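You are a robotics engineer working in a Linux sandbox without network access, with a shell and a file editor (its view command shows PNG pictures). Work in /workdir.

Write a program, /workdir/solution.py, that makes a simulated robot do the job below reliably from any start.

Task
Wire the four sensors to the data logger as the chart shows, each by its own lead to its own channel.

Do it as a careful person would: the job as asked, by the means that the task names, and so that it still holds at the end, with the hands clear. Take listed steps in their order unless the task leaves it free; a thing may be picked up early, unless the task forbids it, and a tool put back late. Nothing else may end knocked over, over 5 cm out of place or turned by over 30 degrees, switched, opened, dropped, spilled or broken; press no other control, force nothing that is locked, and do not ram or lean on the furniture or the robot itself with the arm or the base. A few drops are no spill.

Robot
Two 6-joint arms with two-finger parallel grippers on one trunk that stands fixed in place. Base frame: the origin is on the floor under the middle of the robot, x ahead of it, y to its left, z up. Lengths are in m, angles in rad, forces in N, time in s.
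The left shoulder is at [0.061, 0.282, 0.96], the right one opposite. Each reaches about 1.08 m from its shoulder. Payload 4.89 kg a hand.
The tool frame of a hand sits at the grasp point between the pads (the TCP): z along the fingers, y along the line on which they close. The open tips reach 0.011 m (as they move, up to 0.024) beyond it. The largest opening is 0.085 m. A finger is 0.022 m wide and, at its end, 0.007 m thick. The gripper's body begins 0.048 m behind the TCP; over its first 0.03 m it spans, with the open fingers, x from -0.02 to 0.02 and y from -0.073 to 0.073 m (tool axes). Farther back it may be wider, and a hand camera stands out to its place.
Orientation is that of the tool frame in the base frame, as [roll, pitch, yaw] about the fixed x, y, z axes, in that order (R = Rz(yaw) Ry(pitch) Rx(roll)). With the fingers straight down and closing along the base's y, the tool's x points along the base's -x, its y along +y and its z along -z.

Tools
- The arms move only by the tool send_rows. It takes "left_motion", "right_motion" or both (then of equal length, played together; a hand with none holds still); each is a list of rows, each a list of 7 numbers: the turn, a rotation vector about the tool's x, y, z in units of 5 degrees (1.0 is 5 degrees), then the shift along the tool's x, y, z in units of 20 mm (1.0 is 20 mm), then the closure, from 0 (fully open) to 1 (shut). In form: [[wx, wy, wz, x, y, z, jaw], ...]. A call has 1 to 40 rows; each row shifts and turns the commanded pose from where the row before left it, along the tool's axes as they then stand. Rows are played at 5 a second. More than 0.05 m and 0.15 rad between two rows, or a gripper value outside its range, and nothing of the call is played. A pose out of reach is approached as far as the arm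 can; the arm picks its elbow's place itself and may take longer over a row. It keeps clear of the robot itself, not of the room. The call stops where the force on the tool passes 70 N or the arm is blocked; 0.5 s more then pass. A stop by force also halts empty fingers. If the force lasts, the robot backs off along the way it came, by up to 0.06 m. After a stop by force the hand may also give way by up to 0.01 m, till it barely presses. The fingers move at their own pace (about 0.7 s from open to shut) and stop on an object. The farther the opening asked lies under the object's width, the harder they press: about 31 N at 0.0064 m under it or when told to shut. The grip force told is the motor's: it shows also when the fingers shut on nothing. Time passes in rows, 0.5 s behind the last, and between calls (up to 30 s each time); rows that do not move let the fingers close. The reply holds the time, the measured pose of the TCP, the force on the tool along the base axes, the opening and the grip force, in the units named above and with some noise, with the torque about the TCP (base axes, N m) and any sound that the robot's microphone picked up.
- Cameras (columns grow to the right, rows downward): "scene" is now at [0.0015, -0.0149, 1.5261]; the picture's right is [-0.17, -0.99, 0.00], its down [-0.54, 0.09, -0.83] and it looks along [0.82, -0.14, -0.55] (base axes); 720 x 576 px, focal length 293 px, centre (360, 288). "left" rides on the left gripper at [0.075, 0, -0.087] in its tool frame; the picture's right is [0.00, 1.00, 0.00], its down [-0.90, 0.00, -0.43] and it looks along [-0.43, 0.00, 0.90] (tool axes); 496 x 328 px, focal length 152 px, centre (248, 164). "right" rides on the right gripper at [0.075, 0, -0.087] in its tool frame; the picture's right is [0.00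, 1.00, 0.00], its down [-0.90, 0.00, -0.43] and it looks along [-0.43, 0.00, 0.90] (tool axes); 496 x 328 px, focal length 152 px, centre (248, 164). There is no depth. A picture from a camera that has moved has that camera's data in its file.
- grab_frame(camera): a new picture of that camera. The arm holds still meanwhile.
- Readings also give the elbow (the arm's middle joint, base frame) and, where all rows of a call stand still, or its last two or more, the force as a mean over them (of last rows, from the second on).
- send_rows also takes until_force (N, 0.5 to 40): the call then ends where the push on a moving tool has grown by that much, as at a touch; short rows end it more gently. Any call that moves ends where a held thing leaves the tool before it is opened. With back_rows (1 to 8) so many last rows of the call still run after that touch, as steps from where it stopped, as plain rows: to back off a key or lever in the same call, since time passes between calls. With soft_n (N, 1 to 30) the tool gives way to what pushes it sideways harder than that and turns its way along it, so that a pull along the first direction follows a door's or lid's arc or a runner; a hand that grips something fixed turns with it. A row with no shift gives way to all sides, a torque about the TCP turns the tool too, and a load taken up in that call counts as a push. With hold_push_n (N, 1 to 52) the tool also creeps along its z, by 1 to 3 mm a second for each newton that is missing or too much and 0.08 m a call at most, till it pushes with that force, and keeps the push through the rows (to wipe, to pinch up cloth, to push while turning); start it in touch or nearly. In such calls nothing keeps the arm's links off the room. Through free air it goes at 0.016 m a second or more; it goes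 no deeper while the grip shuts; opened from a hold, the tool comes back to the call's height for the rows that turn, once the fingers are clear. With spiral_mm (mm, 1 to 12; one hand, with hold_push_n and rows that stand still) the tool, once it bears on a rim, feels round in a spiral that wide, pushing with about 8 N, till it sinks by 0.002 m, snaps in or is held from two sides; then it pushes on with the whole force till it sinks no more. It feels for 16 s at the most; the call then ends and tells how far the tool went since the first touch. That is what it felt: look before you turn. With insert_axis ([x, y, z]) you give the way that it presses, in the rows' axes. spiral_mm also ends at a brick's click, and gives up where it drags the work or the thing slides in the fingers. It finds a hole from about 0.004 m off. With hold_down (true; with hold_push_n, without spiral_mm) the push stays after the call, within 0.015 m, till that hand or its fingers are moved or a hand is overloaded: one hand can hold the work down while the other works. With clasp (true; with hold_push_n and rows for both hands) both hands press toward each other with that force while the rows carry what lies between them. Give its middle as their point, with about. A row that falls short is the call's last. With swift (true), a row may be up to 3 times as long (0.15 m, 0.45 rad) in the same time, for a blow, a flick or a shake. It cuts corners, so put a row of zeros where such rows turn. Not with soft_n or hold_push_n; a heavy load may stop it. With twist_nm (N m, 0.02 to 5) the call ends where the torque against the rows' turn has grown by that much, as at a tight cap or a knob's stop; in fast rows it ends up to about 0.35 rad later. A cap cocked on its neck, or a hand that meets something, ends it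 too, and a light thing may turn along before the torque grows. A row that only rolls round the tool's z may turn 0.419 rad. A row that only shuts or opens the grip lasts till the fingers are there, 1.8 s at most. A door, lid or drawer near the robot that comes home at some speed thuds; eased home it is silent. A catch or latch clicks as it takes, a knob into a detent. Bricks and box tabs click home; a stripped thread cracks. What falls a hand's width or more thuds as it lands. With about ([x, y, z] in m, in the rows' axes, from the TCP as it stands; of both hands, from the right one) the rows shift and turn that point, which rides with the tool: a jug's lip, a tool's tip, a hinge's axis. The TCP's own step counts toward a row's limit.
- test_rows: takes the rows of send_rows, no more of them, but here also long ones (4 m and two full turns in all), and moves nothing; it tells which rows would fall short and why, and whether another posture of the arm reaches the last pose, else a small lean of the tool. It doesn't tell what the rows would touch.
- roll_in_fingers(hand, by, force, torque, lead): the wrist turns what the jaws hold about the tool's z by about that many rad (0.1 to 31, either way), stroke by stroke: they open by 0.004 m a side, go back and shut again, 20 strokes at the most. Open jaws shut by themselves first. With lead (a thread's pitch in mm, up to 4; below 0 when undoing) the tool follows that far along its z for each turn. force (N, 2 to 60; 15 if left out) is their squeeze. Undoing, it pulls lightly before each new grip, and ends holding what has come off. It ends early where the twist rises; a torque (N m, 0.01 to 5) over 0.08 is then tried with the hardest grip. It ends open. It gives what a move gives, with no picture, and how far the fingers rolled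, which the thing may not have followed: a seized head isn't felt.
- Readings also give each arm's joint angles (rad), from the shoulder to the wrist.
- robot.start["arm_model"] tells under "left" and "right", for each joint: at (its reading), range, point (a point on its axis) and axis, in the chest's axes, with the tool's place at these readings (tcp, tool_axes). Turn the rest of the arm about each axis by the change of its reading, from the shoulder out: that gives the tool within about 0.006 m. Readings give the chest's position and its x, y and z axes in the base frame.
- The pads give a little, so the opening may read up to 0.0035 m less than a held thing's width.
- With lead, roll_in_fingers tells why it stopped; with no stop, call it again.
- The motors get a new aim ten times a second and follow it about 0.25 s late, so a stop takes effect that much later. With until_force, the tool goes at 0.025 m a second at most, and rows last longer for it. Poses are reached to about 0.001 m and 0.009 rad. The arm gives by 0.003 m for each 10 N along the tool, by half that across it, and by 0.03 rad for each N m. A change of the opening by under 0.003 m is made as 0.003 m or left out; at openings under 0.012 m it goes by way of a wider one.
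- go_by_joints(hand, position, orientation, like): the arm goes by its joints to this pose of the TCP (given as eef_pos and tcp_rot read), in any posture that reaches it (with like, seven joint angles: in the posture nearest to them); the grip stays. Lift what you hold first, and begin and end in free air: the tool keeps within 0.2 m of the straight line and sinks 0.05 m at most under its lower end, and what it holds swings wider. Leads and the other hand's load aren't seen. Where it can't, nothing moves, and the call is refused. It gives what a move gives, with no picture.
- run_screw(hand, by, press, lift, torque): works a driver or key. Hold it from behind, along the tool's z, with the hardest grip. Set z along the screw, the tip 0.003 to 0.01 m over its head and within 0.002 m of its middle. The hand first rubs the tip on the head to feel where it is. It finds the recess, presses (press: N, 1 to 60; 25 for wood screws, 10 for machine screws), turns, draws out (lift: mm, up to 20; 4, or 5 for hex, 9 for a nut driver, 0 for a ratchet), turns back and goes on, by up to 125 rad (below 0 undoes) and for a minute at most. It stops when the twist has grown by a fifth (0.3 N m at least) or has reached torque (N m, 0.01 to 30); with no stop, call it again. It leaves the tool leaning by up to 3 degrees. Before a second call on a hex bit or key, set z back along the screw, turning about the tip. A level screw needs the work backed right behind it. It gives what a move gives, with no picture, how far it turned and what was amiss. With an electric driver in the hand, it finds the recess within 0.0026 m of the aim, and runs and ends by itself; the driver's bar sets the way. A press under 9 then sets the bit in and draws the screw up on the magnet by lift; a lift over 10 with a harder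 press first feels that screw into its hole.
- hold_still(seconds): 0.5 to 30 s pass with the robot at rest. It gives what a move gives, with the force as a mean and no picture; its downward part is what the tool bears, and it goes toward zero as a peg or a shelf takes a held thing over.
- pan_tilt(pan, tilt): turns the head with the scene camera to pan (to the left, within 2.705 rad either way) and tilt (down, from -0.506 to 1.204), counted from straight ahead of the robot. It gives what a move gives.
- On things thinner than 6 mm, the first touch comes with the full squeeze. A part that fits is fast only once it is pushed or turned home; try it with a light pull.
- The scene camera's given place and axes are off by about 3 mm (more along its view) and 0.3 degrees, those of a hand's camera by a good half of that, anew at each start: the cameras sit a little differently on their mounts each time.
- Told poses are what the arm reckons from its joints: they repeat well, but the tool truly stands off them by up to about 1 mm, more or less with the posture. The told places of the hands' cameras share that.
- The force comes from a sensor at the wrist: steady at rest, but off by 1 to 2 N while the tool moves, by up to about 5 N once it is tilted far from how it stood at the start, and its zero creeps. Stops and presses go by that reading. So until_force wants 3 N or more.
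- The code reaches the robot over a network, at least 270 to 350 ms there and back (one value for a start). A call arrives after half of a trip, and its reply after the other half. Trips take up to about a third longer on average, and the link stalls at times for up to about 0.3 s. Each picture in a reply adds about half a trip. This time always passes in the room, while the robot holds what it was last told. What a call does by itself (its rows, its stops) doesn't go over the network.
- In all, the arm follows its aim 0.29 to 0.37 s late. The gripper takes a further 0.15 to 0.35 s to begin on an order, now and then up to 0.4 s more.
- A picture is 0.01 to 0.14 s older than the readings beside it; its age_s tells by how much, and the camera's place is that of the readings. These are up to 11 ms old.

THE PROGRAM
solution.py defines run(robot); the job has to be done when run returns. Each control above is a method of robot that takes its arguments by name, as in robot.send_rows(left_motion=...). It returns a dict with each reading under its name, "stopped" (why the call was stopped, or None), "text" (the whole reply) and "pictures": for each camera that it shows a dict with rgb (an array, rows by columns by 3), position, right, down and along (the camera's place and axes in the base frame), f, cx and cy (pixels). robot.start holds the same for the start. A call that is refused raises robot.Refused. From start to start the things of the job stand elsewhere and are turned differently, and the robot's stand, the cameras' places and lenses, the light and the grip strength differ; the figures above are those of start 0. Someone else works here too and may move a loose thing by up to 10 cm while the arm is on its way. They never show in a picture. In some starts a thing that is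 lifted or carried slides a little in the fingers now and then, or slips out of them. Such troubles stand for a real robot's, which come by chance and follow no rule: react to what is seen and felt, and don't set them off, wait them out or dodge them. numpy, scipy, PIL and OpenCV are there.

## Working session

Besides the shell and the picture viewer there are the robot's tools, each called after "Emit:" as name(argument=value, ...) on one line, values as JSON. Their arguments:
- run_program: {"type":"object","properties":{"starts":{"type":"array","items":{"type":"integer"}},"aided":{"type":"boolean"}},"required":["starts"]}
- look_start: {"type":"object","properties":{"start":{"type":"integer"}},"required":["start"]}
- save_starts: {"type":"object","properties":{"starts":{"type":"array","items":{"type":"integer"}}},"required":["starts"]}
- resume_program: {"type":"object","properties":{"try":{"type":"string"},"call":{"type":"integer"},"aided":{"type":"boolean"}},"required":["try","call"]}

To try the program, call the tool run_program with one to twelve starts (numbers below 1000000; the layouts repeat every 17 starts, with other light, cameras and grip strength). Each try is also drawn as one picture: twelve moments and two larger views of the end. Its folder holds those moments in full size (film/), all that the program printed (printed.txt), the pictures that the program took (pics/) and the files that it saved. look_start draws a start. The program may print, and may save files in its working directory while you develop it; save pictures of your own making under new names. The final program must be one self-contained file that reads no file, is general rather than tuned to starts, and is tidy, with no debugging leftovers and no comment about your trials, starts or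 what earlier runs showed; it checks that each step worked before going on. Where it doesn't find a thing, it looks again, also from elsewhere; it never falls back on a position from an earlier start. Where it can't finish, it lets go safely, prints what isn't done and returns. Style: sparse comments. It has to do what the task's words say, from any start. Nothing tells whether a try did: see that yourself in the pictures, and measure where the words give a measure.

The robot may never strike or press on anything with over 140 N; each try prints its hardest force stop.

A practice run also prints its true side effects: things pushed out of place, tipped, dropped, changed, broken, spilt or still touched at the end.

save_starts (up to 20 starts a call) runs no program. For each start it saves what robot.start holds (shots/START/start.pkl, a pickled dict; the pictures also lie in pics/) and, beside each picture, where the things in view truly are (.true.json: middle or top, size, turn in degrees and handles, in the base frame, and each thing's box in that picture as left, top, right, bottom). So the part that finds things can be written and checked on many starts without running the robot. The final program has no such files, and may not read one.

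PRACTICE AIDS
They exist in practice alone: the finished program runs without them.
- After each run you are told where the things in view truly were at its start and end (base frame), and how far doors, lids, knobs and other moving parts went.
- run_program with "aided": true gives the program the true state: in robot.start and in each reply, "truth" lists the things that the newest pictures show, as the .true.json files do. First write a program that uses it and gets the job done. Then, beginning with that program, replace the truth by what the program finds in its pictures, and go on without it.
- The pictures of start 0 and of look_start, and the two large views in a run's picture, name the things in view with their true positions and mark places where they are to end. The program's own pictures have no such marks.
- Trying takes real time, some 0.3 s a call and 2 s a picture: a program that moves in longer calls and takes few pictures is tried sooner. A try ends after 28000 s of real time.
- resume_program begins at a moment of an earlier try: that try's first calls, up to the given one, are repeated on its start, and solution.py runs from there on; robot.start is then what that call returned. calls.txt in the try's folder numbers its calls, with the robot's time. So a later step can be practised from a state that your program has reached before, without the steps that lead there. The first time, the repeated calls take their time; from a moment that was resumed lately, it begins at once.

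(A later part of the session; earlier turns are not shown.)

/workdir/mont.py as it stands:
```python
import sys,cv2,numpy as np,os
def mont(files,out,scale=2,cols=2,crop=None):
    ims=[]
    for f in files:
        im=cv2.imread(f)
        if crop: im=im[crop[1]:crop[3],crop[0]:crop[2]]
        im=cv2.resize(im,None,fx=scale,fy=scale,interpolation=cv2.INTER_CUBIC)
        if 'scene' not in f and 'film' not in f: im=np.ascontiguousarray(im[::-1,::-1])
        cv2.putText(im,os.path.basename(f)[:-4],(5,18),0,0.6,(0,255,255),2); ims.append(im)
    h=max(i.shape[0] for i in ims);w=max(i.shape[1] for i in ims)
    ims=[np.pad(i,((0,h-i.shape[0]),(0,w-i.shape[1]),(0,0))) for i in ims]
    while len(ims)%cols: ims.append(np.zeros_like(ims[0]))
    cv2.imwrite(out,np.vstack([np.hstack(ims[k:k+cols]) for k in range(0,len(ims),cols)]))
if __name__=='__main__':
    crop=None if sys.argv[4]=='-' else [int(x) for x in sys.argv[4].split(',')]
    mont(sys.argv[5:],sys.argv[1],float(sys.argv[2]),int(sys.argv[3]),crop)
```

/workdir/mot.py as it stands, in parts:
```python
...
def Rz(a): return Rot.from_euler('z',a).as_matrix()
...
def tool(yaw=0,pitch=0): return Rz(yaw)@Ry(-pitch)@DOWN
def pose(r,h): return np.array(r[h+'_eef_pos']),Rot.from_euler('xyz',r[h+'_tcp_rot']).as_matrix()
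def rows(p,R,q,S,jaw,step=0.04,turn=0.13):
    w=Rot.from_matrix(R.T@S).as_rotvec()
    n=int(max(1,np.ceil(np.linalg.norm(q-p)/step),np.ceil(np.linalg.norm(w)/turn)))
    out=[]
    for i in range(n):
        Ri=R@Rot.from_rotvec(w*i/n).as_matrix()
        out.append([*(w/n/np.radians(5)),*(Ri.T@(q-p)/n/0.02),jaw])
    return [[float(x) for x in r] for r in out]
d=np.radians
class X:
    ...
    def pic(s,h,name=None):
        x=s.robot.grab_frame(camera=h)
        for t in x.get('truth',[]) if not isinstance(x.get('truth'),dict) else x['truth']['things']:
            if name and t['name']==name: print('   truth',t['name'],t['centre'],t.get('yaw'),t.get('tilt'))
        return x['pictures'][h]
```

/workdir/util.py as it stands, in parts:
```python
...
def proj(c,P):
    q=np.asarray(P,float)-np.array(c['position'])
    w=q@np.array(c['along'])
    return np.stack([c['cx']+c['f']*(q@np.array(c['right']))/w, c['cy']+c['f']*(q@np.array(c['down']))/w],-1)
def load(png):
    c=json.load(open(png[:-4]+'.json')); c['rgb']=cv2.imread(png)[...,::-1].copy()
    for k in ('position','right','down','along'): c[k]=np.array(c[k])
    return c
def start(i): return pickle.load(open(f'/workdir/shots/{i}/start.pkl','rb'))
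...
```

View /workdir/v/a.png

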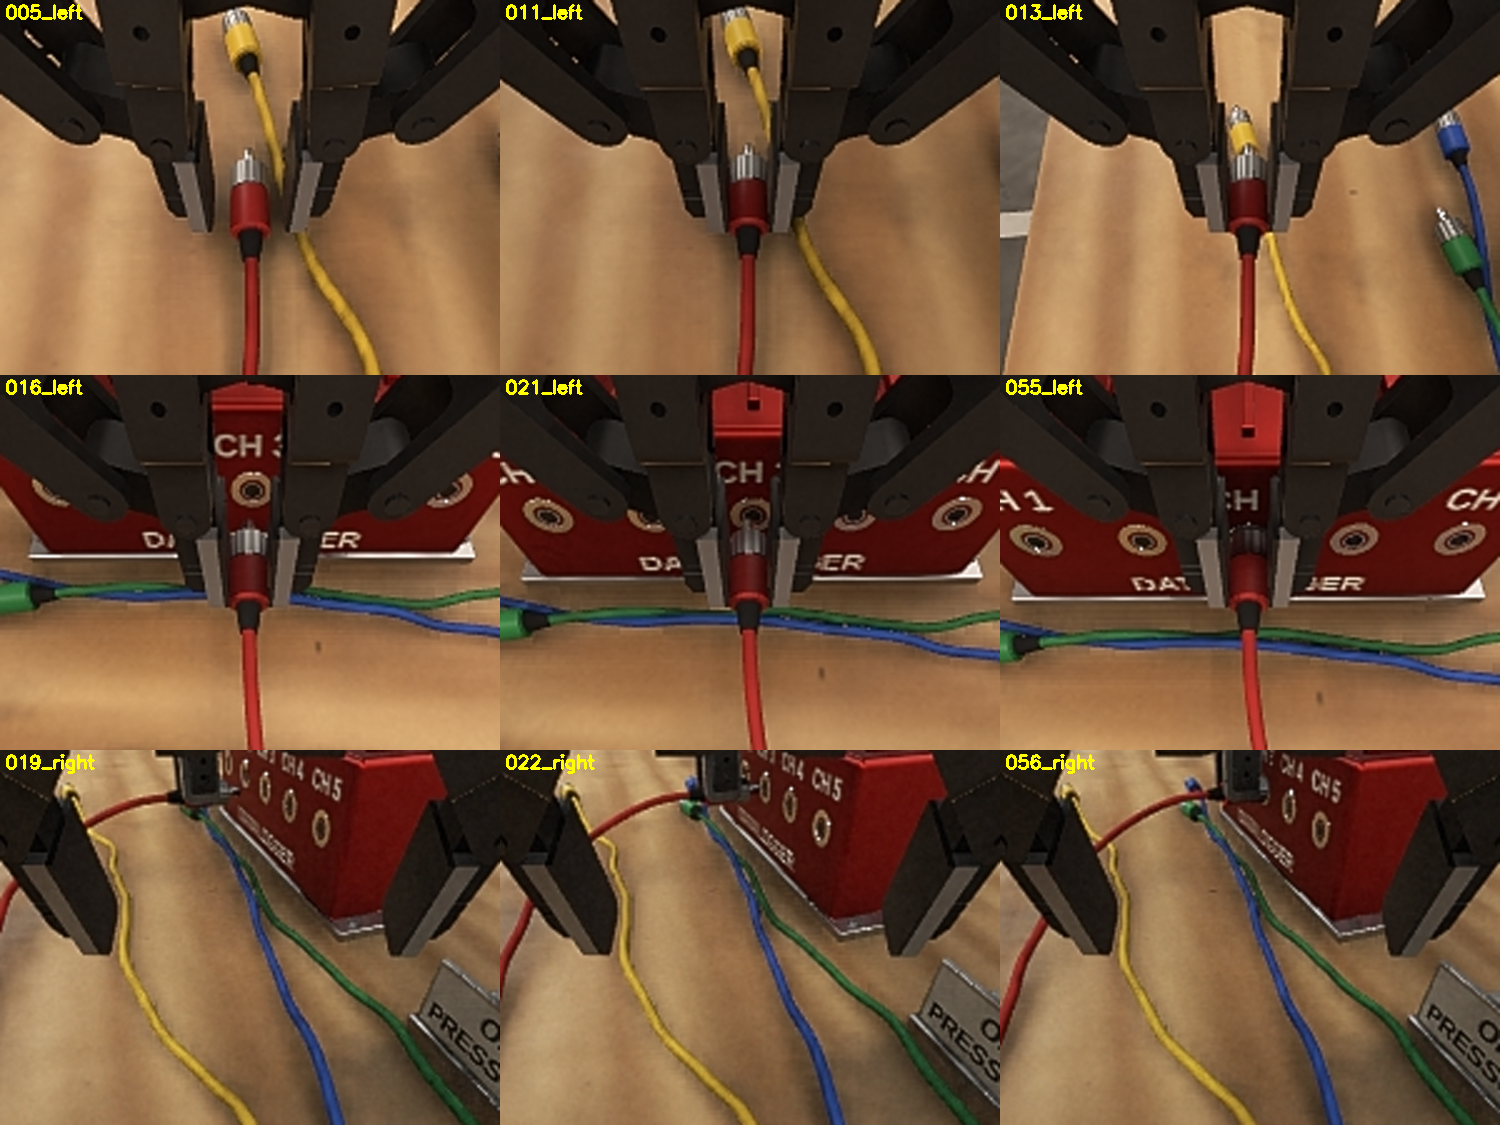

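View /workdir/runs/004_start0/film.png

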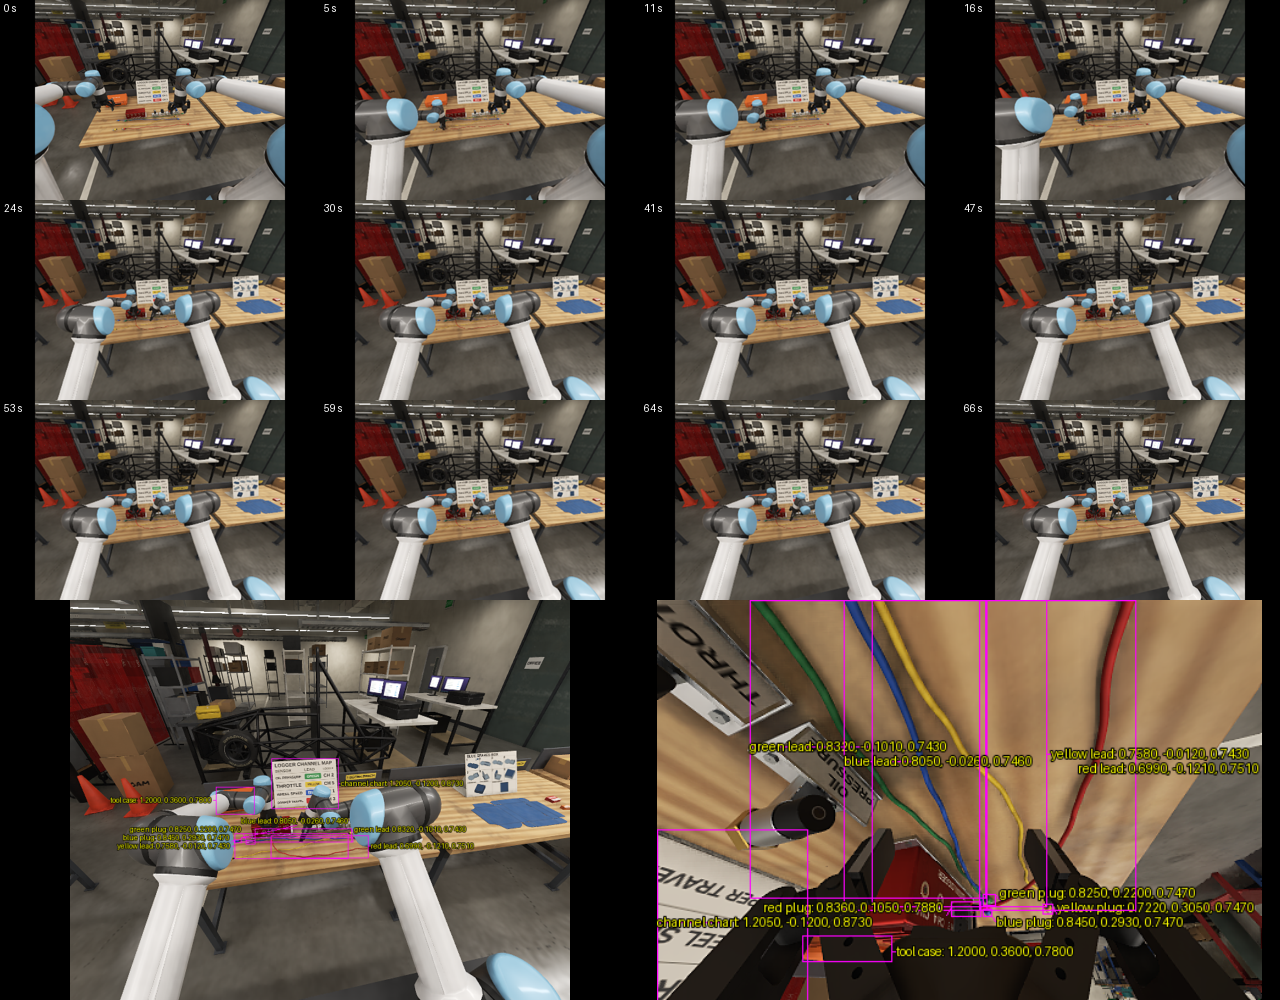

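```bash
cd /workdir; python3 -c "
from util import *
P='runs/003_start0/pics/'
def plane(c,o,a,b,ra,rb,res):
    A,B=np.meshgrid(np.arange(*ra,res),np.arange(*rb,res))
    uv=proj(c,np.array(o)+A[...,None]*np.array(a)+B[...,None]*np.array(b)).astype(np.float32)
    im=np.ascontiguousarray(cv2.remap(c['rgb'],uv[...,0],uv[...,1],cv2.INTER_CUBIC)[...,::-1])
    for k in np.arange(np.ceil(ra[0]*100),ra[1]*100):
        X=int((k/100-ra[0])/res); cv2.line(im,(X,0),(X,8),(0,255,255),1)
        if k%2==0: cv2.putText(im,str(int(k)),(X-8,20),0,0.4,(0,255,255),1)
    for k in np.arange(np.ceil(rb[0]*100),rb[1]*100):
        X=int((k/100-rb[0])/res); cv2.line(im,(0,X),(8,X),(0,255,255),1); cv2.putText(im,str(int(k)),(10,X+4),0,0.4,(0,255,255),1)
    return im
o=(0.8505,0.1059,0.74)
r=0.0004
ims=[plane(load(P+'005_left.png'),o,(0,-1,0),(0,0,-1),(-0.14,0.34),(-0.1,0.01),r),
plane(load(P+'022_right.png'),(0.849,0.1059,0.74),(0,-1,0),(0,0,-1),(0.06,0.54),(-0.1,0.01),r),
plane(load(P+'002_left.png'),(0.8505,0.1059,0.82),(0,-1,0),(-1,0,0),(-0.14,0.34),(-0.11,0.02),r),
plane(load(P+'030_right.png'),(0.8505,0.1059,0.744),(0,-1,0),(-1,0,0),(0.06,0.54),(-0.11,0.03),r),
plane(load(P+'030_right.png'),(0.8505,0.1059,0.788),(0,-1,0),(-1,0,0),(0.06,0.54),(-0.11,0.03),r)]
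cv2.imwrite('v/a.png',np.vstack([i[:,:1200] for i in ims]))
"
cat mot.py > solution.py; cat >> solution.py <<'EOF'
def run(robot):
    x=X(robot)
    def both(ql,Sl,qr,Sr):
        a=rows(*pose(x.r,'left'),np.array(ql),Sl,0); b=rows(*pose(x.r,'right'),np.array(qr),Sr,0)
        n=max(len(a),len(b))+1; z=[[0.]*7]
        x.r=robot.send_rows(left_motion=a+z*(n-len(a)),right_motion=b+z*(n-len(b)))
        x.pic('left');x.pic('right')
    both([0.72,0.2,1.0],tool(0,d(15)),[0.72,-0.25,1.0],tool(0,d(15)))
    x.pic('scene')
    both([0.78,0.28,0.9],tool(0,d(5)),[0.78,-0.35,0.9],tool(0,d(5)))
    both([0.85,0.15,0.92],tool(d(-30),d(65)),[0.85,-0.2,0.92],tool(0,d(65)))
EOF
```

```text
(no output)
```

View /workdir/v/a.png

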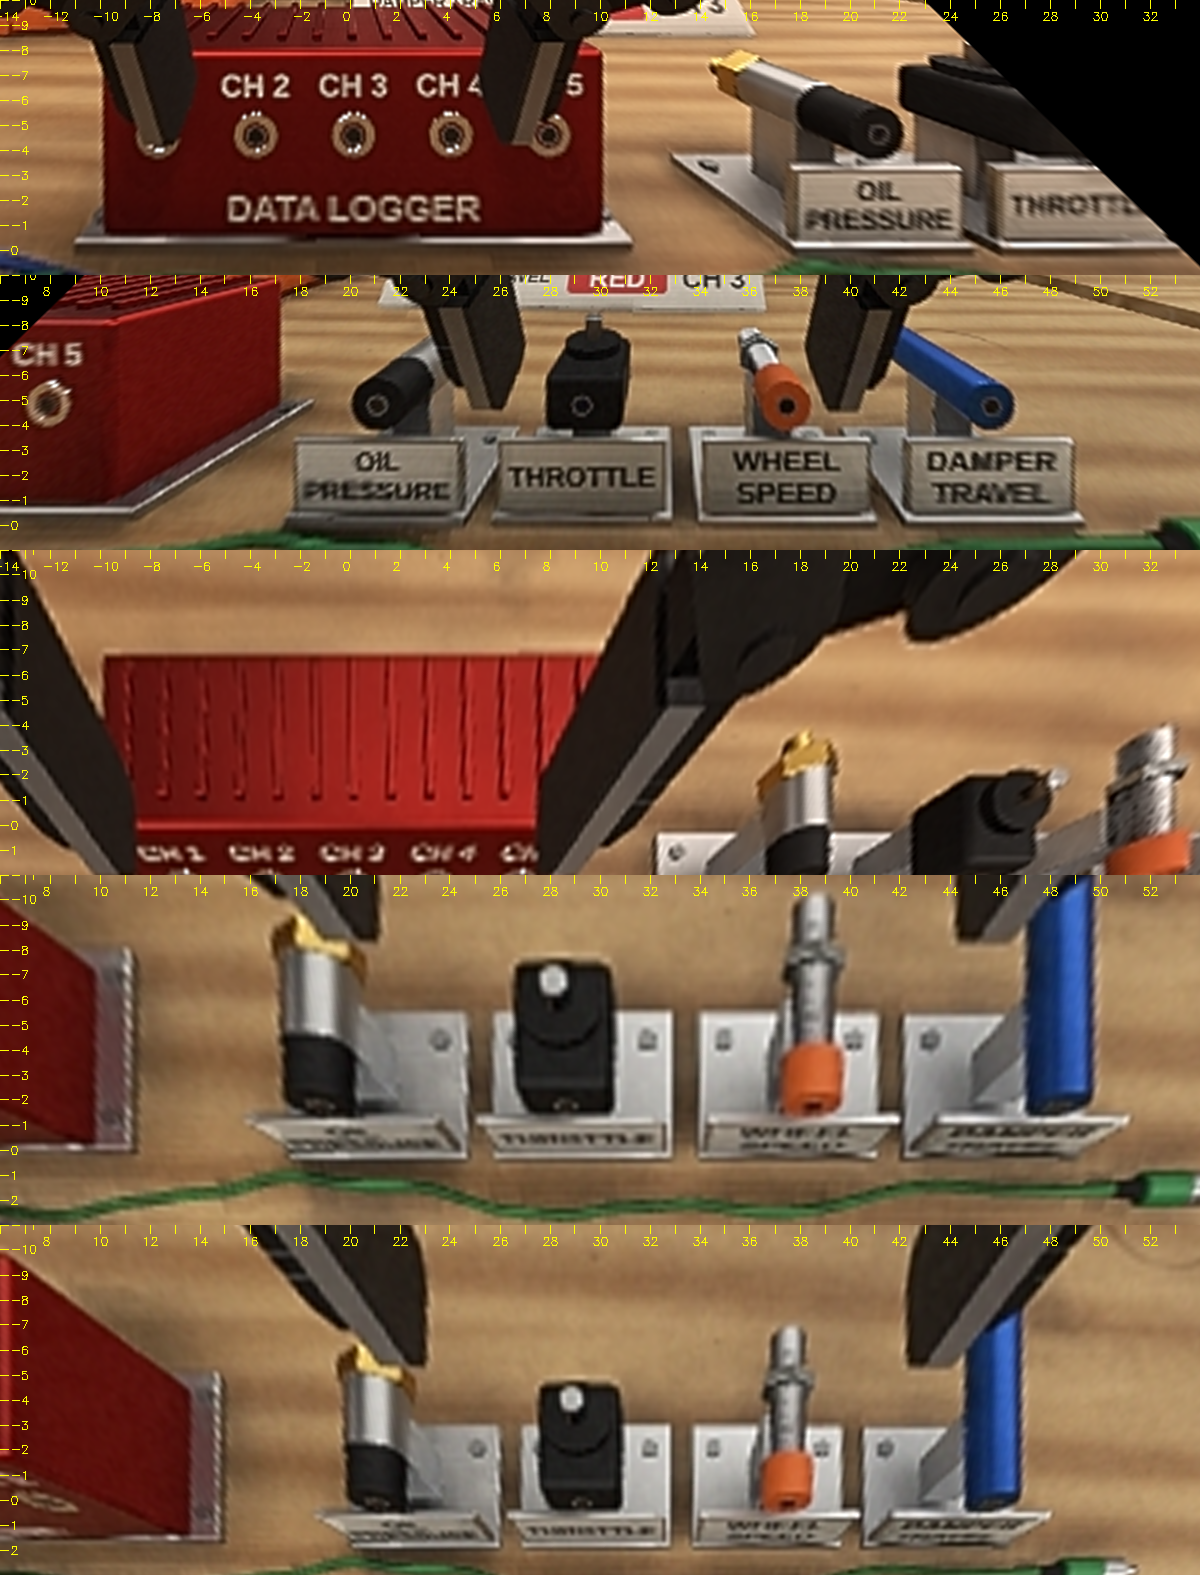

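Emit:
run_program(starts=[1,5], aided=true)

```text
start 1: the program ran to its end; ended at 11 s after 10 calls; force stops 0; side effects: none; picture: runs/005_start1/film.png
truly, at the start (base frame, m): green lead middle [0.807, -0.064, 0.743]; green plug middle [0.781, 0.255, 0.747], turned -176.0 degrees; green plug middle [0.833, -0.383, 0.747], turned -175.0 degrees; yellow lead middle [0.711, -0.076, 0.743]; yellow plug middle [0.697, 0.244, 0.747], turned -178.0 degrees; yellow plug middle [0.724, -0.397, 0.747], turned 180.0 degrees; blue lead middle [0.802, -0.165, 0.744]; blue plug middle [0.805, 0.156, 0.747], turned -176.0 degrees; blue plug middle [0.798, -0.486, 0.747], turned 0.0 degrees; red lead middle [0.657, -0.175, 0.743]; red plug middle [0.653, 0.146, 0.747], turned 180.0 degrees; red plug middle [0.66, -0.496, 0.747], turned -180.0 degrees
truly, at the end (base frame, m): green lead middle [0.807, -0.064, 0.743]; green plug middle [0.833, -0.383, 0.747], turned -175.0 degrees; yellow lead middle [0.711, -0.076, 0.743]; yellow plug middle [0.724, -0.397, 0.747], turned 180.0 degrees; blue lead middle [0.802, -0.165, 0.744]; blue plug middle [0.798, -0.486, 0.747], turned 0.0 degrees; red lead middle [0.657, -0.175, 0.743]; red plug middle [0.66, -0.496, 0.747], turned -180.0 degrees; channel chart middle [1.146, -0.274, 0.873], turned -73.0 degrees; tool case middle [1.2, 0.31, 0.78], turned -87.0 degrees

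start 5: the program ran to its end; ended at 11 s after 10 calls; force stops 0; side effects: none; picture: runs/005_start5/film.png
truly, at the start (base frame, m): green lead middle [0.827, 0.106, 0.744]; green plug middle [0.909, 0.415, 0.747], turned 168.0 degrees; green plug middle [0.778, -0.206, 0.747], turned 1.0 degrees; yellow lead middle [0.838, 0.034, 0.743]; yellow plug middle [0.78, 0.344, 0.747], turned 4.0 degrees; yellow plug middle [0.878, -0.272, 0.747], turned -11.0 degrees; blue lead middle [0.853, -0.011, 0.744]; blue plug middle [0.868, 0.308, 0.747], turned 2.0 degrees; blue plug middle [0.815, -0.328, 0.747], turned 177.0 degrees; red lead middle [0.721, 0.068, 0.743]; red plug middle [0.741, 0.388, 0.747], turned 176.0 degrees; red plug middle [0.7, -0.252, 0.747], turned 176.0 degrees
truly, at the end (base frame, m): green lead middle [0.827, 0.106, 0.744]; green plug middle [0.778, -0.206, 0.747], turned 1.0 degrees; yellow lead middle [0.838, 0.034, 0.743]; yellow plug middle [0.878, -0.272, 0.747], turned -11.0 degrees; blue lead middle [0.853, -0.011, 0.744]; blue plug middle [0.815, -0.328, 0.747], turned 177.0 degrees; red lead middle [0.721, 0.068, 0.743]; channel chart middle [1.209, -0.145, 0.873], turned -89.0 degrees
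```

```bash
cd /workdir; python3 mont.py v/a.png 1.25 3 - $(ls runs/005_start5/pics/*left.png | tail -3) $(ls runs/005_start5/pics/*right.png | tail -3) $(ls runs/005_start1/pics/*right.png | tail -3); cat runs/005_start1/pics/*true* 2>/dev/null | head -c 300
```

```text
(no output)
```

View /workdir/v/a.png

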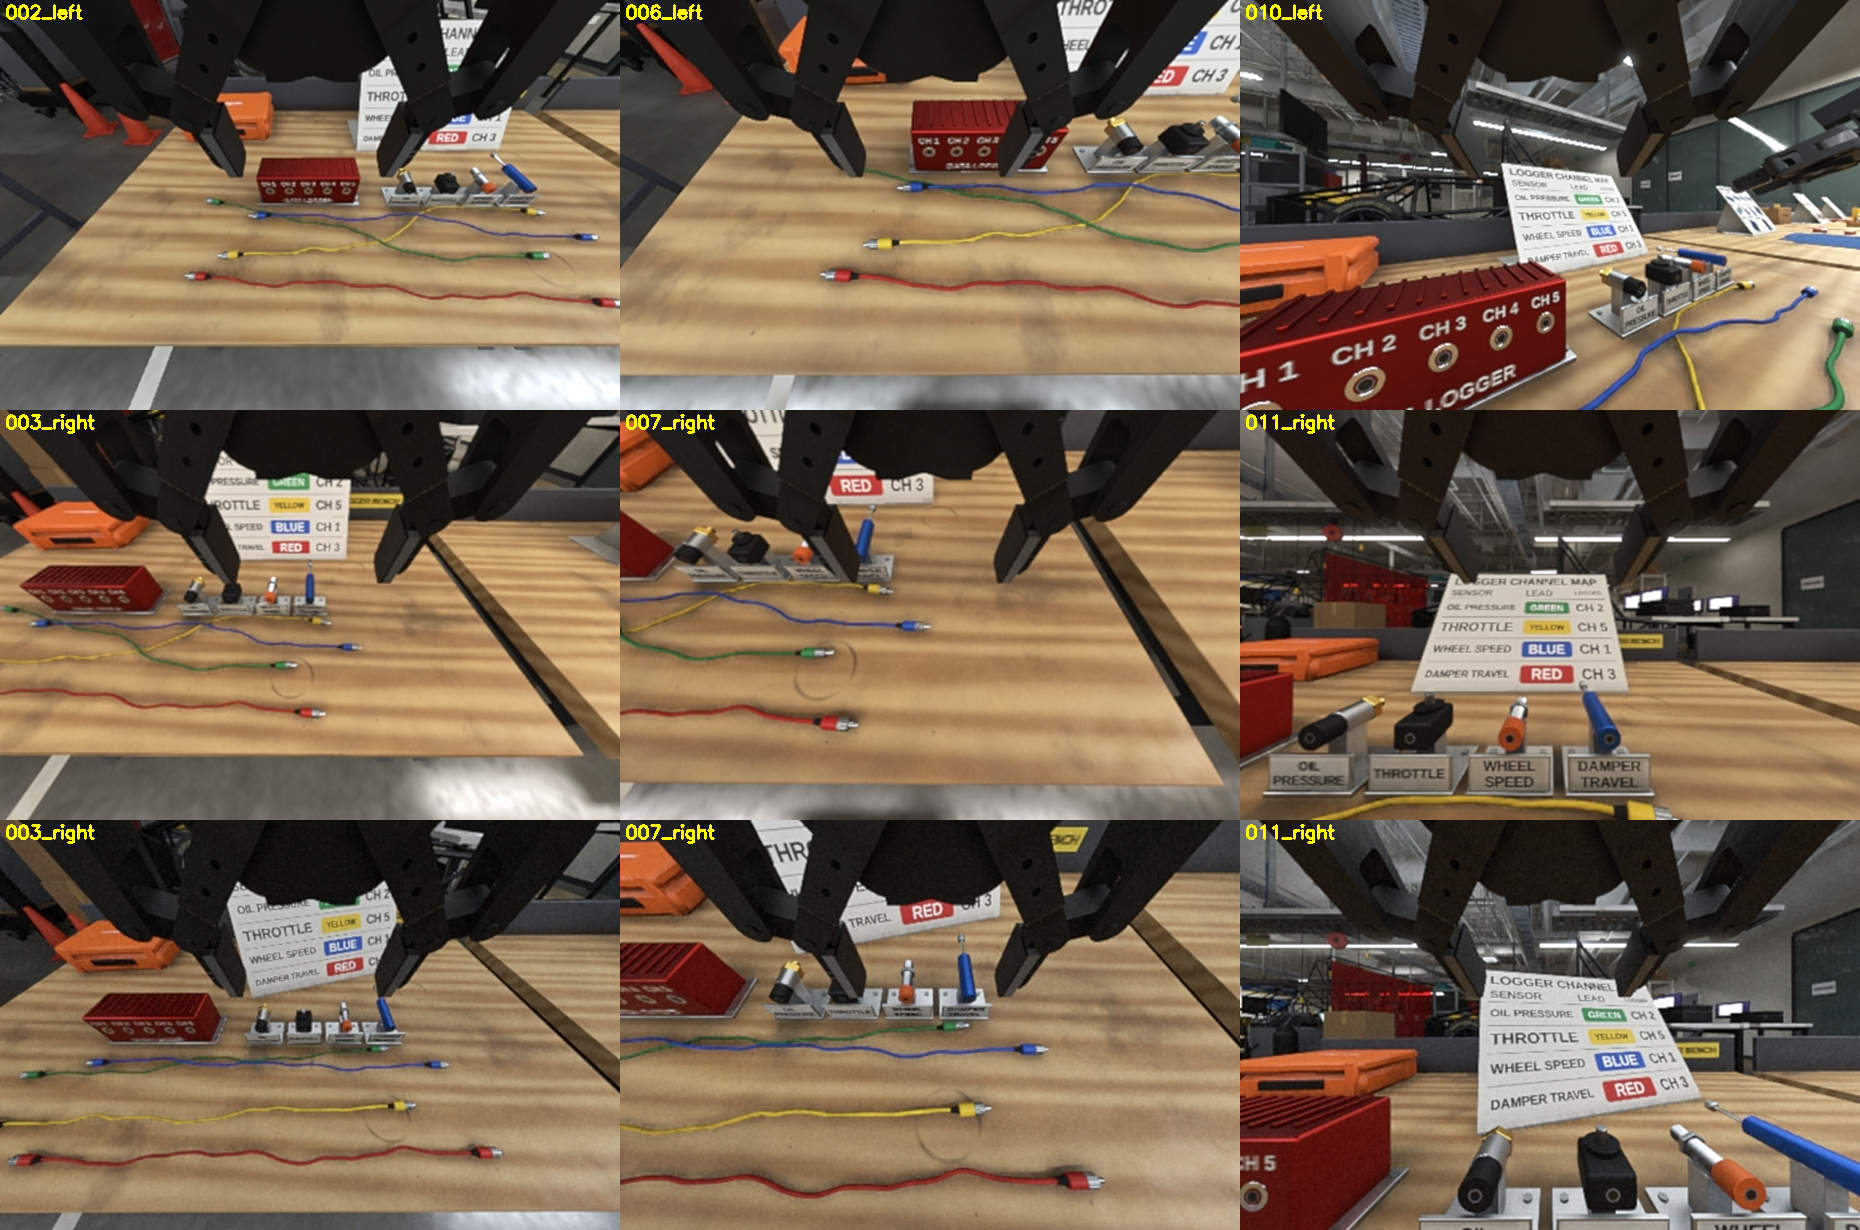

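```bash
cd /workdir; cat > core0.py <<'EOF'
import cv2
import numpy as np
from scipy.optimize import minimize, least_squares
from scipy.spatial.transform import Rotation as Rot
UP=np.array([0,0,1.])
BENCH=0.74
class View:
    def __init__(self, pic):
        self.rgb = np.ascontiguousarray(pic['rgb'])
        self.eye = np.array(pic['position'], float)
        self.axes = np.array([pic['right'], pic['down'], pic['along']], float)
        self.f, self.c = float(pic['f']), np.array([pic['cx'], pic['cy']]) - 0.5
    def project(self, points):
        q = (np.asarray(points, float) - self.eye) @ self.axes.T
        return self.c + self.f * q[..., :2] / np.maximum(q[..., 2:], 1e-3)
    def ray(self, uv):
        uv = (np.asarray(uv, float) - self.c) / self.f
        d = np.concatenate([uv, np.ones(uv.shape[:-1] + (1,))], -1) @ self.axes
        return d / np.linalg.norm(d, axis=-1, keepdims=True)
    def on_plane(self, uv, point, normal):
        d = self.ray(uv)
        return self.eye + d * (((point - self.eye) @ normal) / (d @ normal))[..., None]
    def sample(self, points, image=None):
        uv = self.project(points).astype(np.float32)
        return cv2.remap(self.rgb if image is None else image, uv[..., 0], uv[..., 1], cv2.INTER_LINEAR)
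def clear_mask():
    m=np.ones((328,496),np.uint8)
    half=np.array([(0,252),(44,252),(44,196),(50,180),(76,180),(102,218),(132,226),(248,326),(248,328),(0,328)])
    for s in (1,-1): cv2.fillPoly(m,[np.int32(half*[s,1]+[248,0])],0)
    return m
CLEAR=clear_mask()
def heading(a): return np.array([np.cos(a),np.sin(a),0.])
def find_logger(views):
    masks=[]; seeds=[]
    for v in views:
        r,g,b=cv2.GaussianBlur(v.rgb,(0,0),0.8).astype(np.float32).transpose(2,0,1)
        red=((r>1.9*g+8)&(r>1.9*b+8)&(g-b<0.17*r)).astype(np.uint8)&CLEAR
        red=cv2.morphologyEx(red,cv2.MORPH_CLOSE,np.ones((5,5),np.uint8))
        red=cv2.morphologyEx(red,cv2.MORPH_OPEN,np.ones((7,7),np.uint8))
        masks.append(red)
        n,lab,st,cen=cv2.connectedComponentsWithStats(red)
        for i in range(1,n):
            if st[i,4]>200 and v.ray(cen[i])[2]<-0.15:
                p=v.on_plane(cen[i],UP*(BENCH+0.055),UP)
                if 0.4<p[0]<1.15 and abs(p[1])<0.8: seeds.append(p)
    box=np.array([(x,y,z) for x in (0.001,0.067) for y in (-0.1,0.1) for z in (0.005,0.081)])
    def misfit(p):
        pts=box@Rot.from_euler('z',p[2]*5).as_matrix().T+[p[0],p[1],BENCH]
        both=either=1e-6
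        for v,red in zip(views,masks):
            m=np.zeros_like(red)
            cv2.fillConvexPoly(m,cv2.convexHull(np.int32(np.clip(v.project(pts),-2000,2000)*16)),1,cv2.LINE_8,4)
            near=cv2.dilate(m,np.ones((15,15),np.uint8))
            m&=CLEAR
            both+=np.count_nonzero(m&red); either+=np.count_nonzero(m|(red&near))
        return 1-both/either
    best=None
    for p in seeds:
        x0=np.array([p[0]-0.02,p[1],0])
        r=minimize(misfit,x0,method='Nelder-Mead',options=dict(initial_simplex=np.vstack([x0,x0+0.02*np.eye(3)]),xatol=3e-4,fatol=1e-3))
        if best is None or r.fun<best.fun: best=r
    if best is None: return None
    return best.x[0],best.x[1],best.x[2]*5,1-best.fun
EOF
python3 -c "
from core0 import *
import util,time
for r in ('005_start1','005_start5'):
    t=time.time()
    vs=[View(util.load(f'runs/{r}/pics/{n}.png')) for n in ('002_left','003_right')]
    print(np.round(find_logger(vs),4),time.time()-t)
vs=[View(util.load(f'runs/003_start0/pics/{n}.png')) for n in ('002_left','020_right')]
print(np.round(find_logger(vs),4))
for i in range(17):
    p=util.start(i)['pictures']; f=find_logger([View(p['left']),View(p['right'])]); print(i,f and np.round(f,3))
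"
cat mot.py core0.py > solution.py; cat >> solution.py <<'EOF'
def run(robot):
    x=X(robot); log=[]
    def pic(h):
        g=robot.grab_frame(camera=h); log.append((h,g['pictures'][h],g.get('truth'),{k:v for k,v in x.r.items() if k not in('pictures',)})); return View(g['pictures'][h])
    def both(ql,Sl,qr,Sr):
        a=rows(*pose(x.r,'left'),np.array(ql),Sl,0); b=rows(*pose(x.r,'right'),np.array(qr),Sr,0)
        n=max(len(a),len(b))+1; z=[[0.]*7]
        x.r=robot.send_rows(left_motion=a+z*(n-len(a)),right_motion=b+z*(n-len(b)))
        if x.r['stopped']: print(x.r['stopped'])
        return [pic('left'),pic('right')]
    vs=both([0.72,0.2,1.0],tool(0,d(15)),[0.72,-0.25,1.0],tool(0,d(15)))
    lx,ly,a,q=find_logger(vs); print('logger',lx,ly,a,q)
    O=np.array([lx,ly,BENCH]); R=Rz(a)
    def eye(e,S): return O+R@np.array(e)-S@[0.075,0,-0.087]
    S=tool(a,d(55))
    both(eye([-0.13,0.06,0.10],S),S,eye([-0.13,-0.42,0.10],S),S)
    both(eye([-0.13,-0.06,0.10],S),S,eye([-0.13,-0.335,0.10],S),S)
    both(eye([-0.13,0.06,0.14],S),S,eye([-0.13,-0.25,0.10],S),S)
    S2=tool(a,d(68))
    both([0.76,0.34,0.92],tool(0,d(5)),eye([-0.05,-0.29,0.2],S2),S2)
    both([0.76,0.2,0.88],tool(0,d(5)),[0.76,-0.36,0.92],tool(0,d(5)))
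    pickle.dump(log,open('log.pkl','wb'))
EOF
```

```text
[ 0.8615  0.05   -0.0097  0.7484] 0.06600069999694824
[0.9105 0.205  0.0055 0.7144] 0.058330535888671875
[0.8545 0.108  0.0029 0.8957]
0 [0.859 0.1   0.026 0.858]
1 [ 0.938  0.048 -0.001  0.857]
2 [ 0.908  0.205 -0.004  0.854]
3 [0.921 0.104 0.067 0.894]
4 [0.857 0.15  0.017 0.894]
5 [0.92  0.207 0.035 0.408]
6 [ 0.917 -0.009  0.001  0.566]
7 [0.916 0.205 0.063 0.716]
8 [ 0.982  0.104 -0.008  0.966]
9 [0.916 0.099 0.035 0.807]
10 [0.868 0.1   0.075 0.581]
11 [0.925 0.039 0.187 0.827]
12 [0.892 0.08  0.25  0.624]
13 [0.871 0.149 0.132 0.939]
14 [0.879 0.011 0.005 0.799]
15 [0.925 0.141 0.204 0.83 ]
16 [ 0.851  0.203 -0.062  0.852]
```

Emit:
run_program(starts=[0,1,2,3,4,5,6,7,8], aided=true)

```text
start 0: the program ran to its end; ended at 20 s after 18 calls; force stops 0; side effects: none; picture: runs/006_start0/film.png
truly, at the start (base frame, m): green lead middle [0.832, -0.101, 0.743]; green plug middle [0.825, 0.22, 0.747], turned 7.0 degrees; green plug middle [0.835, -0.421, 0.747], turned -179.0 degrees; yellow lead middle [0.758, -0.012, 0.743]; yellow plug middle [0.722, 0.305, 0.747], turned -173.0 degrees; yellow plug middle [0.803, -0.329, 0.747], turned -172.0 degrees; blue lead middle [0.805, -0.026, 0.746]; blue plug middle [0.845, 0.293, 0.747], turned 177.0 degrees; blue plug middle [0.759, -0.345, 0.747], turned -10.0 degrees; red lead middle [0.695, -0.102, 0.743]; red plug middle [0.718, 0.218, 0.747], turned 175.0 degrees; red plug middle [0.671, -0.422, 0.747], turned 176.0 degrees
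truly, at the end (base frame, m): green lead middle [0.832, -0.101, 0.743]; green plug middle [0.825, 0.22, 0.747], turned 7.0 degrees; green plug middle [0.835, -0.421, 0.747], turned -179.0 degrees; yellow lead middle [0.758, -0.012, 0.743]; yellow plug middle [0.722, 0.305, 0.747], turned -173.0 degrees; yellow plug middle [0.803, -0.329, 0.747], turned -172.0 degrees; blue lead middle [0.805, -0.026, 0.746]; blue plug middle [0.845, 0.293, 0.747], turned 177.0 degrees; blue plug middle [0.759, -0.345, 0.747], turned -10.0 degrees; red lead middle [0.695, -0.102, 0.743]; red plug middle [0.718, 0.218, 0.747], turned 175.0 degrees; red plug middle [0.671, -0.422, 0.747], turned 176.0 degrees
logger 0.8567735587870784 0.10511265294130531 0.0034958906258062057 0.908692579518206

start 1: the program ran to its end; ended at 21 s after 18 calls; force stops 0; side effects: none; picture: runs/006_start1/film.png
truly, at the start (base frame, m): green lead middle [0.807, -0.064, 0.743]; green plug middle [0.781, 0.255, 0.747], turned -176.0 degrees; green plug middle [0.833, -0.383, 0.747], turned -175.0 degrees; yellow lead middle [0.711, -0.076, 0.743]; yellow plug middle [0.697, 0.244, 0.747], turned -178.0 degrees; yellow plug middle [0.724, -0.397, 0.747], turned 180.0 degrees; blue lead middle [0.802, -0.165, 0.744]; blue plug middle [0.805, 0.156, 0.747], turned -176.0 degrees; blue plug middle [0.798, -0.486, 0.747], turned 0.0 degrees; red lead middle [0.657, -0.175, 0.743]; red plug middle [0.653, 0.146, 0.747], turned 180.0 degrees; red plug middle [0.66, -0.496, 0.747], turned -180.0 degrees
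truly, at the end (base frame, m): green lead middle [0.807, -0.064, 0.743]; green plug middle [0.781, 0.255, 0.747], turned -176.0 degrees; green plug middle [0.833, -0.383, 0.747], turned -175.0 degrees; yellow lead middle [0.711, -0.076, 0.743]; yellow plug middle [0.697, 0.244, 0.747], turned -178.0 degrees; yellow plug middle [0.724, -0.397, 0.747], turned 180.0 degrees; blue lead middle [0.802, -0.165, 0.744]; blue plug middle [0.805, 0.156, 0.747], turned -176.0 degrees; blue plug middle [0.798, -0.486, 0.747], turned 0.0 degrees; red lead middle [0.657, -0.175, 0.743]; red plug middle [0.653, 0.146, 0.747], turned 180.0 degrees; red plug middle [0.66, -0.496, 0.747], turned -180.0 degrees; channel chart middle [1.146, -0.274, 0.873], turned -73.0 degrees
logger 0.8614577209402174 0.0511468796241135 0.021324328149447767 0.742886032104162

start 2: the program ran to its end; ended at 21 s after 18 calls; force stops 0; side effects: none; picture: runs/006_start2/film.png
truly, at the start (base frame, m): green lead middle [0.792, -0.01, 0.743]; green plug middle [0.761, 0.308, 0.747], turned -166.0 degrees; green plug middle [0.798, -0.33, 0.747], turned 179.0 degrees; yellow lead middle [0.817, 0.116, 0.744]; yellow plug middle [0.786, 0.433, 0.747], turned -169.0 degrees; yellow plug middle [0.886, -0.192, 0.747], turned 20.0 degrees; blue lead middle [0.856, 0.046, 0.743]; blue plug middle [0.846, 0.361, 0.747], turned 1.0 degrees; blue plug middle [0.862, -0.266, 0.747], turned -165.0 degrees; red lead middle [0.719, 0.068, 0.743]; red plug middle [0.708, 0.389, 0.747], turned -179.0 degrees; red plug middle [0.731, -0.252, 0.747], turned -178.0 degrees
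truly, at the end (base frame, m): green lead middle [0.792, -0.01, 0.743]; green plug middle [0.761, 0.308, 0.747], turned -166.0 degrees; green plug middle [0.798, -0.33, 0.747], turned 179.0 degrees; yellow lead middle [0.817, 0.116, 0.744]; yellow plug middle [0.786, 0.433, 0.747], turned -169.0 degrees; yellow plug middle [0.886, -0.192, 0.747], turned 20.0 degrees; blue lead middle [0.856, 0.046, 0.743]; blue plug middle [0.846, 0.361, 0.747], turned 1.0 degrees; blue plug middle [0.862, -0.266, 0.747], turned -165.0 degrees; red lead middle [0.719, 0.068, 0.743]; red plug middle [0.708, 0.389, 0.747], turned -179.0 degrees; red plug middle [0.731, -0.252, 0.747], turned -178.0 degrees; channel chart middle [1.133, -0.026, 0.873], turned -103.0 degrees
logger 0.9083153619062283 0.2092361116616011 -0.0032158185429156266 0.8166331113804193

start 3: the program ran to its end; ended at 21 s after 18 calls; force stops 0; side effects: none; picture: runs/006_start3/film.png
truly, at the start (base frame, m): green lead middle [0.843, -0.017, 0.744]; green plug middle [0.8, 0.298, 0.747], turned 6.0 degrees; green plug middle [0.87, -0.334, 0.747], turned -173.0 degrees; yellow lead middle [0.815, -0.161, 0.743]; yellow plug middle [0.77, 0.153, 0.747], turned 19.0 degrees; yellow plug middle [0.826, -0.481, 0.747], turned -178.0 degrees; blue lead middle [0.873, -0.092, 0.744]; blue plug middle [0.829, 0.223, 0.747], turned 11.0 degrees; blue plug middle [0.893, -0.409, 0.747], turned -174.0 degrees; red lead middle [0.735, -0.134, 0.743]; red plug middle [0.73, 0.187, 0.747], turned -180.0 degrees; red plug middle [0.74, -0.455, 0.747], turned -179.0 degrees
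truly, at the end (base frame, m): green lead middle [0.843, -0.017, 0.744]; green plug middle [0.8, 0.298, 0.747], turned 6.0 degrees; green plug middle [0.87, -0.334, 0.747], turned -173.0 degrees; yellow lead middle [0.815, -0.161, 0.743]; yellow plug middle [0.77, 0.153, 0.747], turned 19.0 degrees; yellow plug middle [0.826, -0.481, 0.747], turned -178.0 degrees; blue lead middle [0.873, -0.092, 0.744]; blue plug middle [0.829, 0.223, 0.747], turned 11.0 degrees; blue plug middle [0.893, -0.409, 0.747], turned -174.0 degrees; red lead middle [0.735, -0.134, 0.743]; red plug middle [0.73, 0.187, 0.747], turned -180.0 degrees; red plug middle [0.74, -0.455, 0.747], turned -179.0 degrees; channel chart middle [1.163, -0.176, 0.873], turned -75.0 degrees
logger 0.9093814965742869 0.10471965233375305 0.006010443250858864 0.7977669728439102

start 4: the program ran to its end; ended at 20 s after 18 calls; force stops 0; side effects: none; picture: runs/006_start4/film.png
truly, at the start (base frame, m): green lead middle [0.743, 0.039, 0.743]; green plug middle [0.761, 0.356, 0.747], turned -2.0 degrees; green plug middle [0.644, -0.248, 0.747], turned 156.0 degrees; yellow lead middle [0.702, -0.056, 0.744]; yellow plug middle [0.697, 0.264, 0.747], turned -171.0 degrees; yellow plug middle [0.715, -0.375, 0.747], turned -2.0 degrees; blue lead middle [0.803, 0.075, 0.743]; blue plug middle [0.828, 0.395, 0.747], turned -4.0 degrees; blue plug middle [0.778, -0.245, 0.747], turned 172.0 degrees; red lead middle [0.637, 0.007, 0.743]; red plug middle [0.651, 0.327, 0.747], turned 0.0 degrees; red plug middle [0.627, -0.314, 0.747], turned -176.0 degrees
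truly, at the end (base frame, m): green lead middle [0.743, 0.039, 0.743]; green plug middle [0.761, 0.356, 0.747], turned -2.0 degrees; green plug middle [0.644, -0.248, 0.747], turned 156.0 degrees; yellow lead middle [0.702, -0.056, 0.744]; yellow plug middle [0.697, 0.264, 0.747], turned -171.0 degrees; yellow plug middle [0.715, -0.375, 0.747], turned -2.0 degrees; blue lead middle [0.803, 0.075, 0.743]; blue plug middle [0.828, 0.395, 0.747], turned -4.0 degrees; blue plug middle [0.778, -0.245, 0.747], turned 172.0 degrees; red lead middle [0.637, 0.007, 0.743]; red plug middle [0.651, 0.327, 0.747], turned 0.0 degrees; red plug middle [0.627, -0.314, 0.747], turned -176.0 degrees
logger 0.8562822824900957 0.15201389102422197 -0.0027177240318559184 0.9313792631240406

start 5: the program ran to its end; ended at 21 s after 18 calls; force stops 0; side effects: none; picture: runs/006_start5/film.png
truly, at the start (base frame, m): green lead middle [0.827, 0.106, 0.744]; green plug middle [0.909, 0.415, 0.747], turned 168.0 degrees; green plug middle [0.778, -0.206, 0.747], turned 1.0 degrees; yellow lead middle [0.838, 0.034, 0.743]; yellow plug middle [0.78, 0.344, 0.747], turned 4.0 degrees; yellow plug middle [0.878, -0.272, 0.747], turned -11.0 degrees; blue lead middle [0.853, -0.011, 0.744]; blue plug middle [0.868, 0.308, 0.747], turned 2.0 degrees; blue plug middle [0.815, -0.328, 0.747], turned 177.0 degrees; red lead middle [0.721, 0.068, 0.743]; red plug middle [0.741, 0.388, 0.747], turned 176.0 degrees; red plug middle [0.7, -0.252, 0.747], turned 176.0 degrees
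truly, at the end (base frame, m): green lead middle [0.827, 0.106, 0.744]; green plug middle [0.909, 0.415, 0.747], turned 168.0 degrees; green plug middle [0.778, -0.206, 0.747], turned 1.0 degrees; yellow lead middle [0.838, 0.034, 0.743]; yellow plug middle [0.78, 0.344, 0.747], turned 4.0 degrees; yellow plug middle [0.878, -0.272, 0.747], turned -11.0 degrees; blue lead middle [0.853, -0.011, 0.744]; blue plug middle [0.868, 0.308, 0.747], turned 2.0 degrees; blue plug middle [0.815, -0.328, 0.747], turned 177.0 degrees; red lead middle [0.721, 0.068, 0.743]; red plug middle [0.741, 0.388, 0.747], turned 176.0 degrees; red plug middle [0.7, -0.252, 0.747], turned 176.0 degrees
logger 0.9120620258408403 0.20817476287908887 -0.009222787493571197 0.7105020018924388

start 6: the program ran to its end; ended at 20 s after 18 calls; force stops 0; side effects: none; picture: runs/006_start6/film.png
truly, at the start (base frame, m): green lead middle [0.69, -0.052, 0.743]; green plug middle [0.698, 0.269, 0.747], turned 178.0 degrees; green plug middle [0.683, -0.372, 0.747], turned 178.0 degrees; yellow lead middle [0.798, -0.085, 0.744]; yellow plug middle [0.801, 0.233, 0.747], turned -171.0 degrees; yellow plug middle [0.774, -0.402, 0.747], turned -13.0 degrees; blue lead middle [0.801, -0.206, 0.747]; blue plug middle [0.787, 0.115, 0.747], turned -1.0 degrees; blue plug middle [0.823, -0.527, 0.747], turned -176.0 degrees; red lead middle [0.668, -0.228, 0.743]; red plug middle [0.677, 0.092, 0.747], turned 178.0 degrees; red plug middle [0.659, -0.549, 0.747], turned 178.0 degrees
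truly, at the end (base frame, m): green lead middle [0.69, -0.052, 0.743]; green plug middle [0.698, 0.269, 0.747], turned 178.0 degrees; green plug middle [0.683, -0.372, 0.747], turned 178.0 degrees; yellow lead middle [0.798, -0.085, 0.744]; yellow plug middle [0.801, 0.233, 0.747], turned -171.0 degrees; yellow plug middle [0.774, -0.402, 0.747], turned -13.0 degrees; blue lead middle [0.801, -0.206, 0.747]; blue plug middle [0.787, 0.115, 0.747], turned -1.0 degrees; blue plug middle [0.823, -0.527, 0.747], turned -176.0 degrees; red lead middle [0.668, -0.228, 0.743]; red plug middle [0.677, 0.092, 0.747], turned 178.0 degrees; red plug middle [0.659, -0.549, 0.747], turned 178.0 degrees; channel chart middle [1.116, -0.241, 0.873], turned -86.0 degrees
logger 0.8559566080737158 0.0014692769744866063 0.016343827280617586 0.8287541794114327

start 7: the program ran to its end; ended at 21 s after 18 calls; force stops 0; side effects: none; picture: runs/006_start7/film.png
truly, at the start (base frame, m): green lead middle [0.852, -0.043, 0.743]; green plug middle [0.813, 0.276, 0.747], turned -79.0 degrees; green plug middle [0.892, -0.361, 0.747], turned -173.0 degrees; yellow lead middle [0.713, 0.099, 0.743]; yellow plug middle [0.735, 0.419, 0.747], turned 176.0 degrees; yellow plug middle [0.689, -0.221, 0.747], turned 173.0 degrees; blue lead middle [0.816, 0.03, 0.743]; blue plug middle [0.825, 0.35, 0.747], turned -1.0 degrees; blue plug middle [0.809, -0.291, 0.747], turned 36.0 degrees; red lead middle [0.787, -0.07, 0.744]; red plug middle [0.86, 0.233, 0.747], turned 160.0 degrees; red plug middle [0.8, -0.387, 0.747], turned 6.0 degrees
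truly, at the end (base frame, m): green lead middle [0.852, -0.043, 0.743]; green plug middle [0.813, 0.276, 0.747], turned -79.0 degrees; green plug middle [0.892, -0.361, 0.747], turned -173.0 degrees; yellow lead middle [0.713, 0.099, 0.743]; yellow plug middle [0.735, 0.419, 0.747], turned 176.0 degrees; yellow plug middle [0.689, -0.221, 0.747], turned 173.0 degrees; blue lead middle [0.816, 0.03, 0.743]; blue plug middle [0.825, 0.35, 0.747], turned -1.0 degrees; blue plug middle [0.809, -0.291, 0.747], turned 36.0 degrees; red lead middle [0.787, -0.07, 0.744]; red plug middle [0.86, 0.233, 0.747], turned 160.0 degrees; red plug middle [0.8, -0.387, 0.747], turned 6.0 degrees; channel chart middle [1.103, -0.015, 0.873], turned -95.0 degrees
logger 0.9066882853361073 0.20739748173236083 -0.0025744535629006328 0.8624730188309477

start 8: the program ran to its end; ended at 20 s after 18 calls; force stops 0; side effects: none; picture: runs/006_start8/film.png
truly, at the start (base frame, m): green lead middle [0.797, 0.012, 0.743]; green plug middle [0.815, 0.332, 0.747], turned 176.0 degrees; green plug middle [0.78, -0.308, 0.747], turned -178.0 degrees; yellow lead middle [0.756, -0.168, 0.746]; yellow plug middle [0.762, 0.118, 0.747], turned 145.0 degrees; yellow plug middle [0.83, -0.466, 0.747], turned -1.0 degrees; blue lead middle [0.875, -0.099, 0.743]; blue plug middle [0.863, 0.221, 0.747], turned 3.0 degrees; blue plug middle [0.889, -0.42, 0.747], turned 180.0 degrees; red lead middle [0.708, -0.047, 0.743]; red plug middle [0.738, 0.272, 0.747], turned 174.0 degrees; red plug middle [0.678, -0.366, 0.747], turned 174.0 degrees
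truly, at the end (base frame, m): green lead middle [0.797, 0.012, 0.743]; green plug middle [0.815, 0.332, 0.747], turned 176.0 degrees; green plug middle [0.78, -0.308, 0.747], turned -178.0 degrees; yellow lead middle [0.756, -0.168, 0.746]; yellow plug middle [0.762, 0.118, 0.747], turned 145.0 degrees; yellow plug middle [0.83, -0.466, 0.747], turned -1.0 degrees; blue lead middle [0.875, -0.099, 0.743]; blue plug middle [0.863, 0.221, 0.747], turned 3.0 degrees; blue plug middle [0.889, -0.42, 0.747], turned 180.0 degrees; red lead middle [0.708, -0.047, 0.743]; red plug middle [0.738, 0.272, 0.747], turned 174.0 degrees; red plug middle [0.678, -0.366, 0.747], turned 174.0 degrees; channel chart middle [1.163, -0.206, 0.873], turned -79.0 degrees
logger 0.9085200239129951 0.11015775142081026 0.021670160812998652 0.7695451315263779
```

```bash
cd /workdir; ls runs/006_start0; cat > t1.py <<'EOF'
from core0 import *
import pickle
def logs(i): return pickle.load(open(f'runs/006_start{i}/log.pkl','rb'))
def plane(v,o,a,b,ra,rb,res):
    A,B=np.meshgrid(np.arange(*ra,res),np.arange(*rb,res))
    return v.sample(np.array(o)+A[...,None]*np.array(a)+B[...,None]*np.array(b))
if __name__=='__main__':
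    out=[]
    for i in range(9):
        L=logs(i); vs=[View(l[1]) for l in L]
        lx,ly,a,q=find_logger(vs[:2]); o=(round(lx*20)/20,round(ly*20)/20+0.005,0.74)
        A=plane(vs[2],o,(0,-1,0),(0,0,-1),(-0.11,0.11),(-0.085,0.0),0.0005)[:170]
        B=plane(vs[5],o,(0,-1,0),(0,0,-1),(0.16,0.51),(-0.085,0.0),0.0005)[:170]
        out.append(np.hstack([A[:,:440],B[:,:700]])[...,::-1])
    cv2.imwrite('v/a.png',np.vstack(out))
EOF
python3 t1.py
```

```text
calls.txt
film
film.png
log.pkl
pics
printed.txt
solution.py
```

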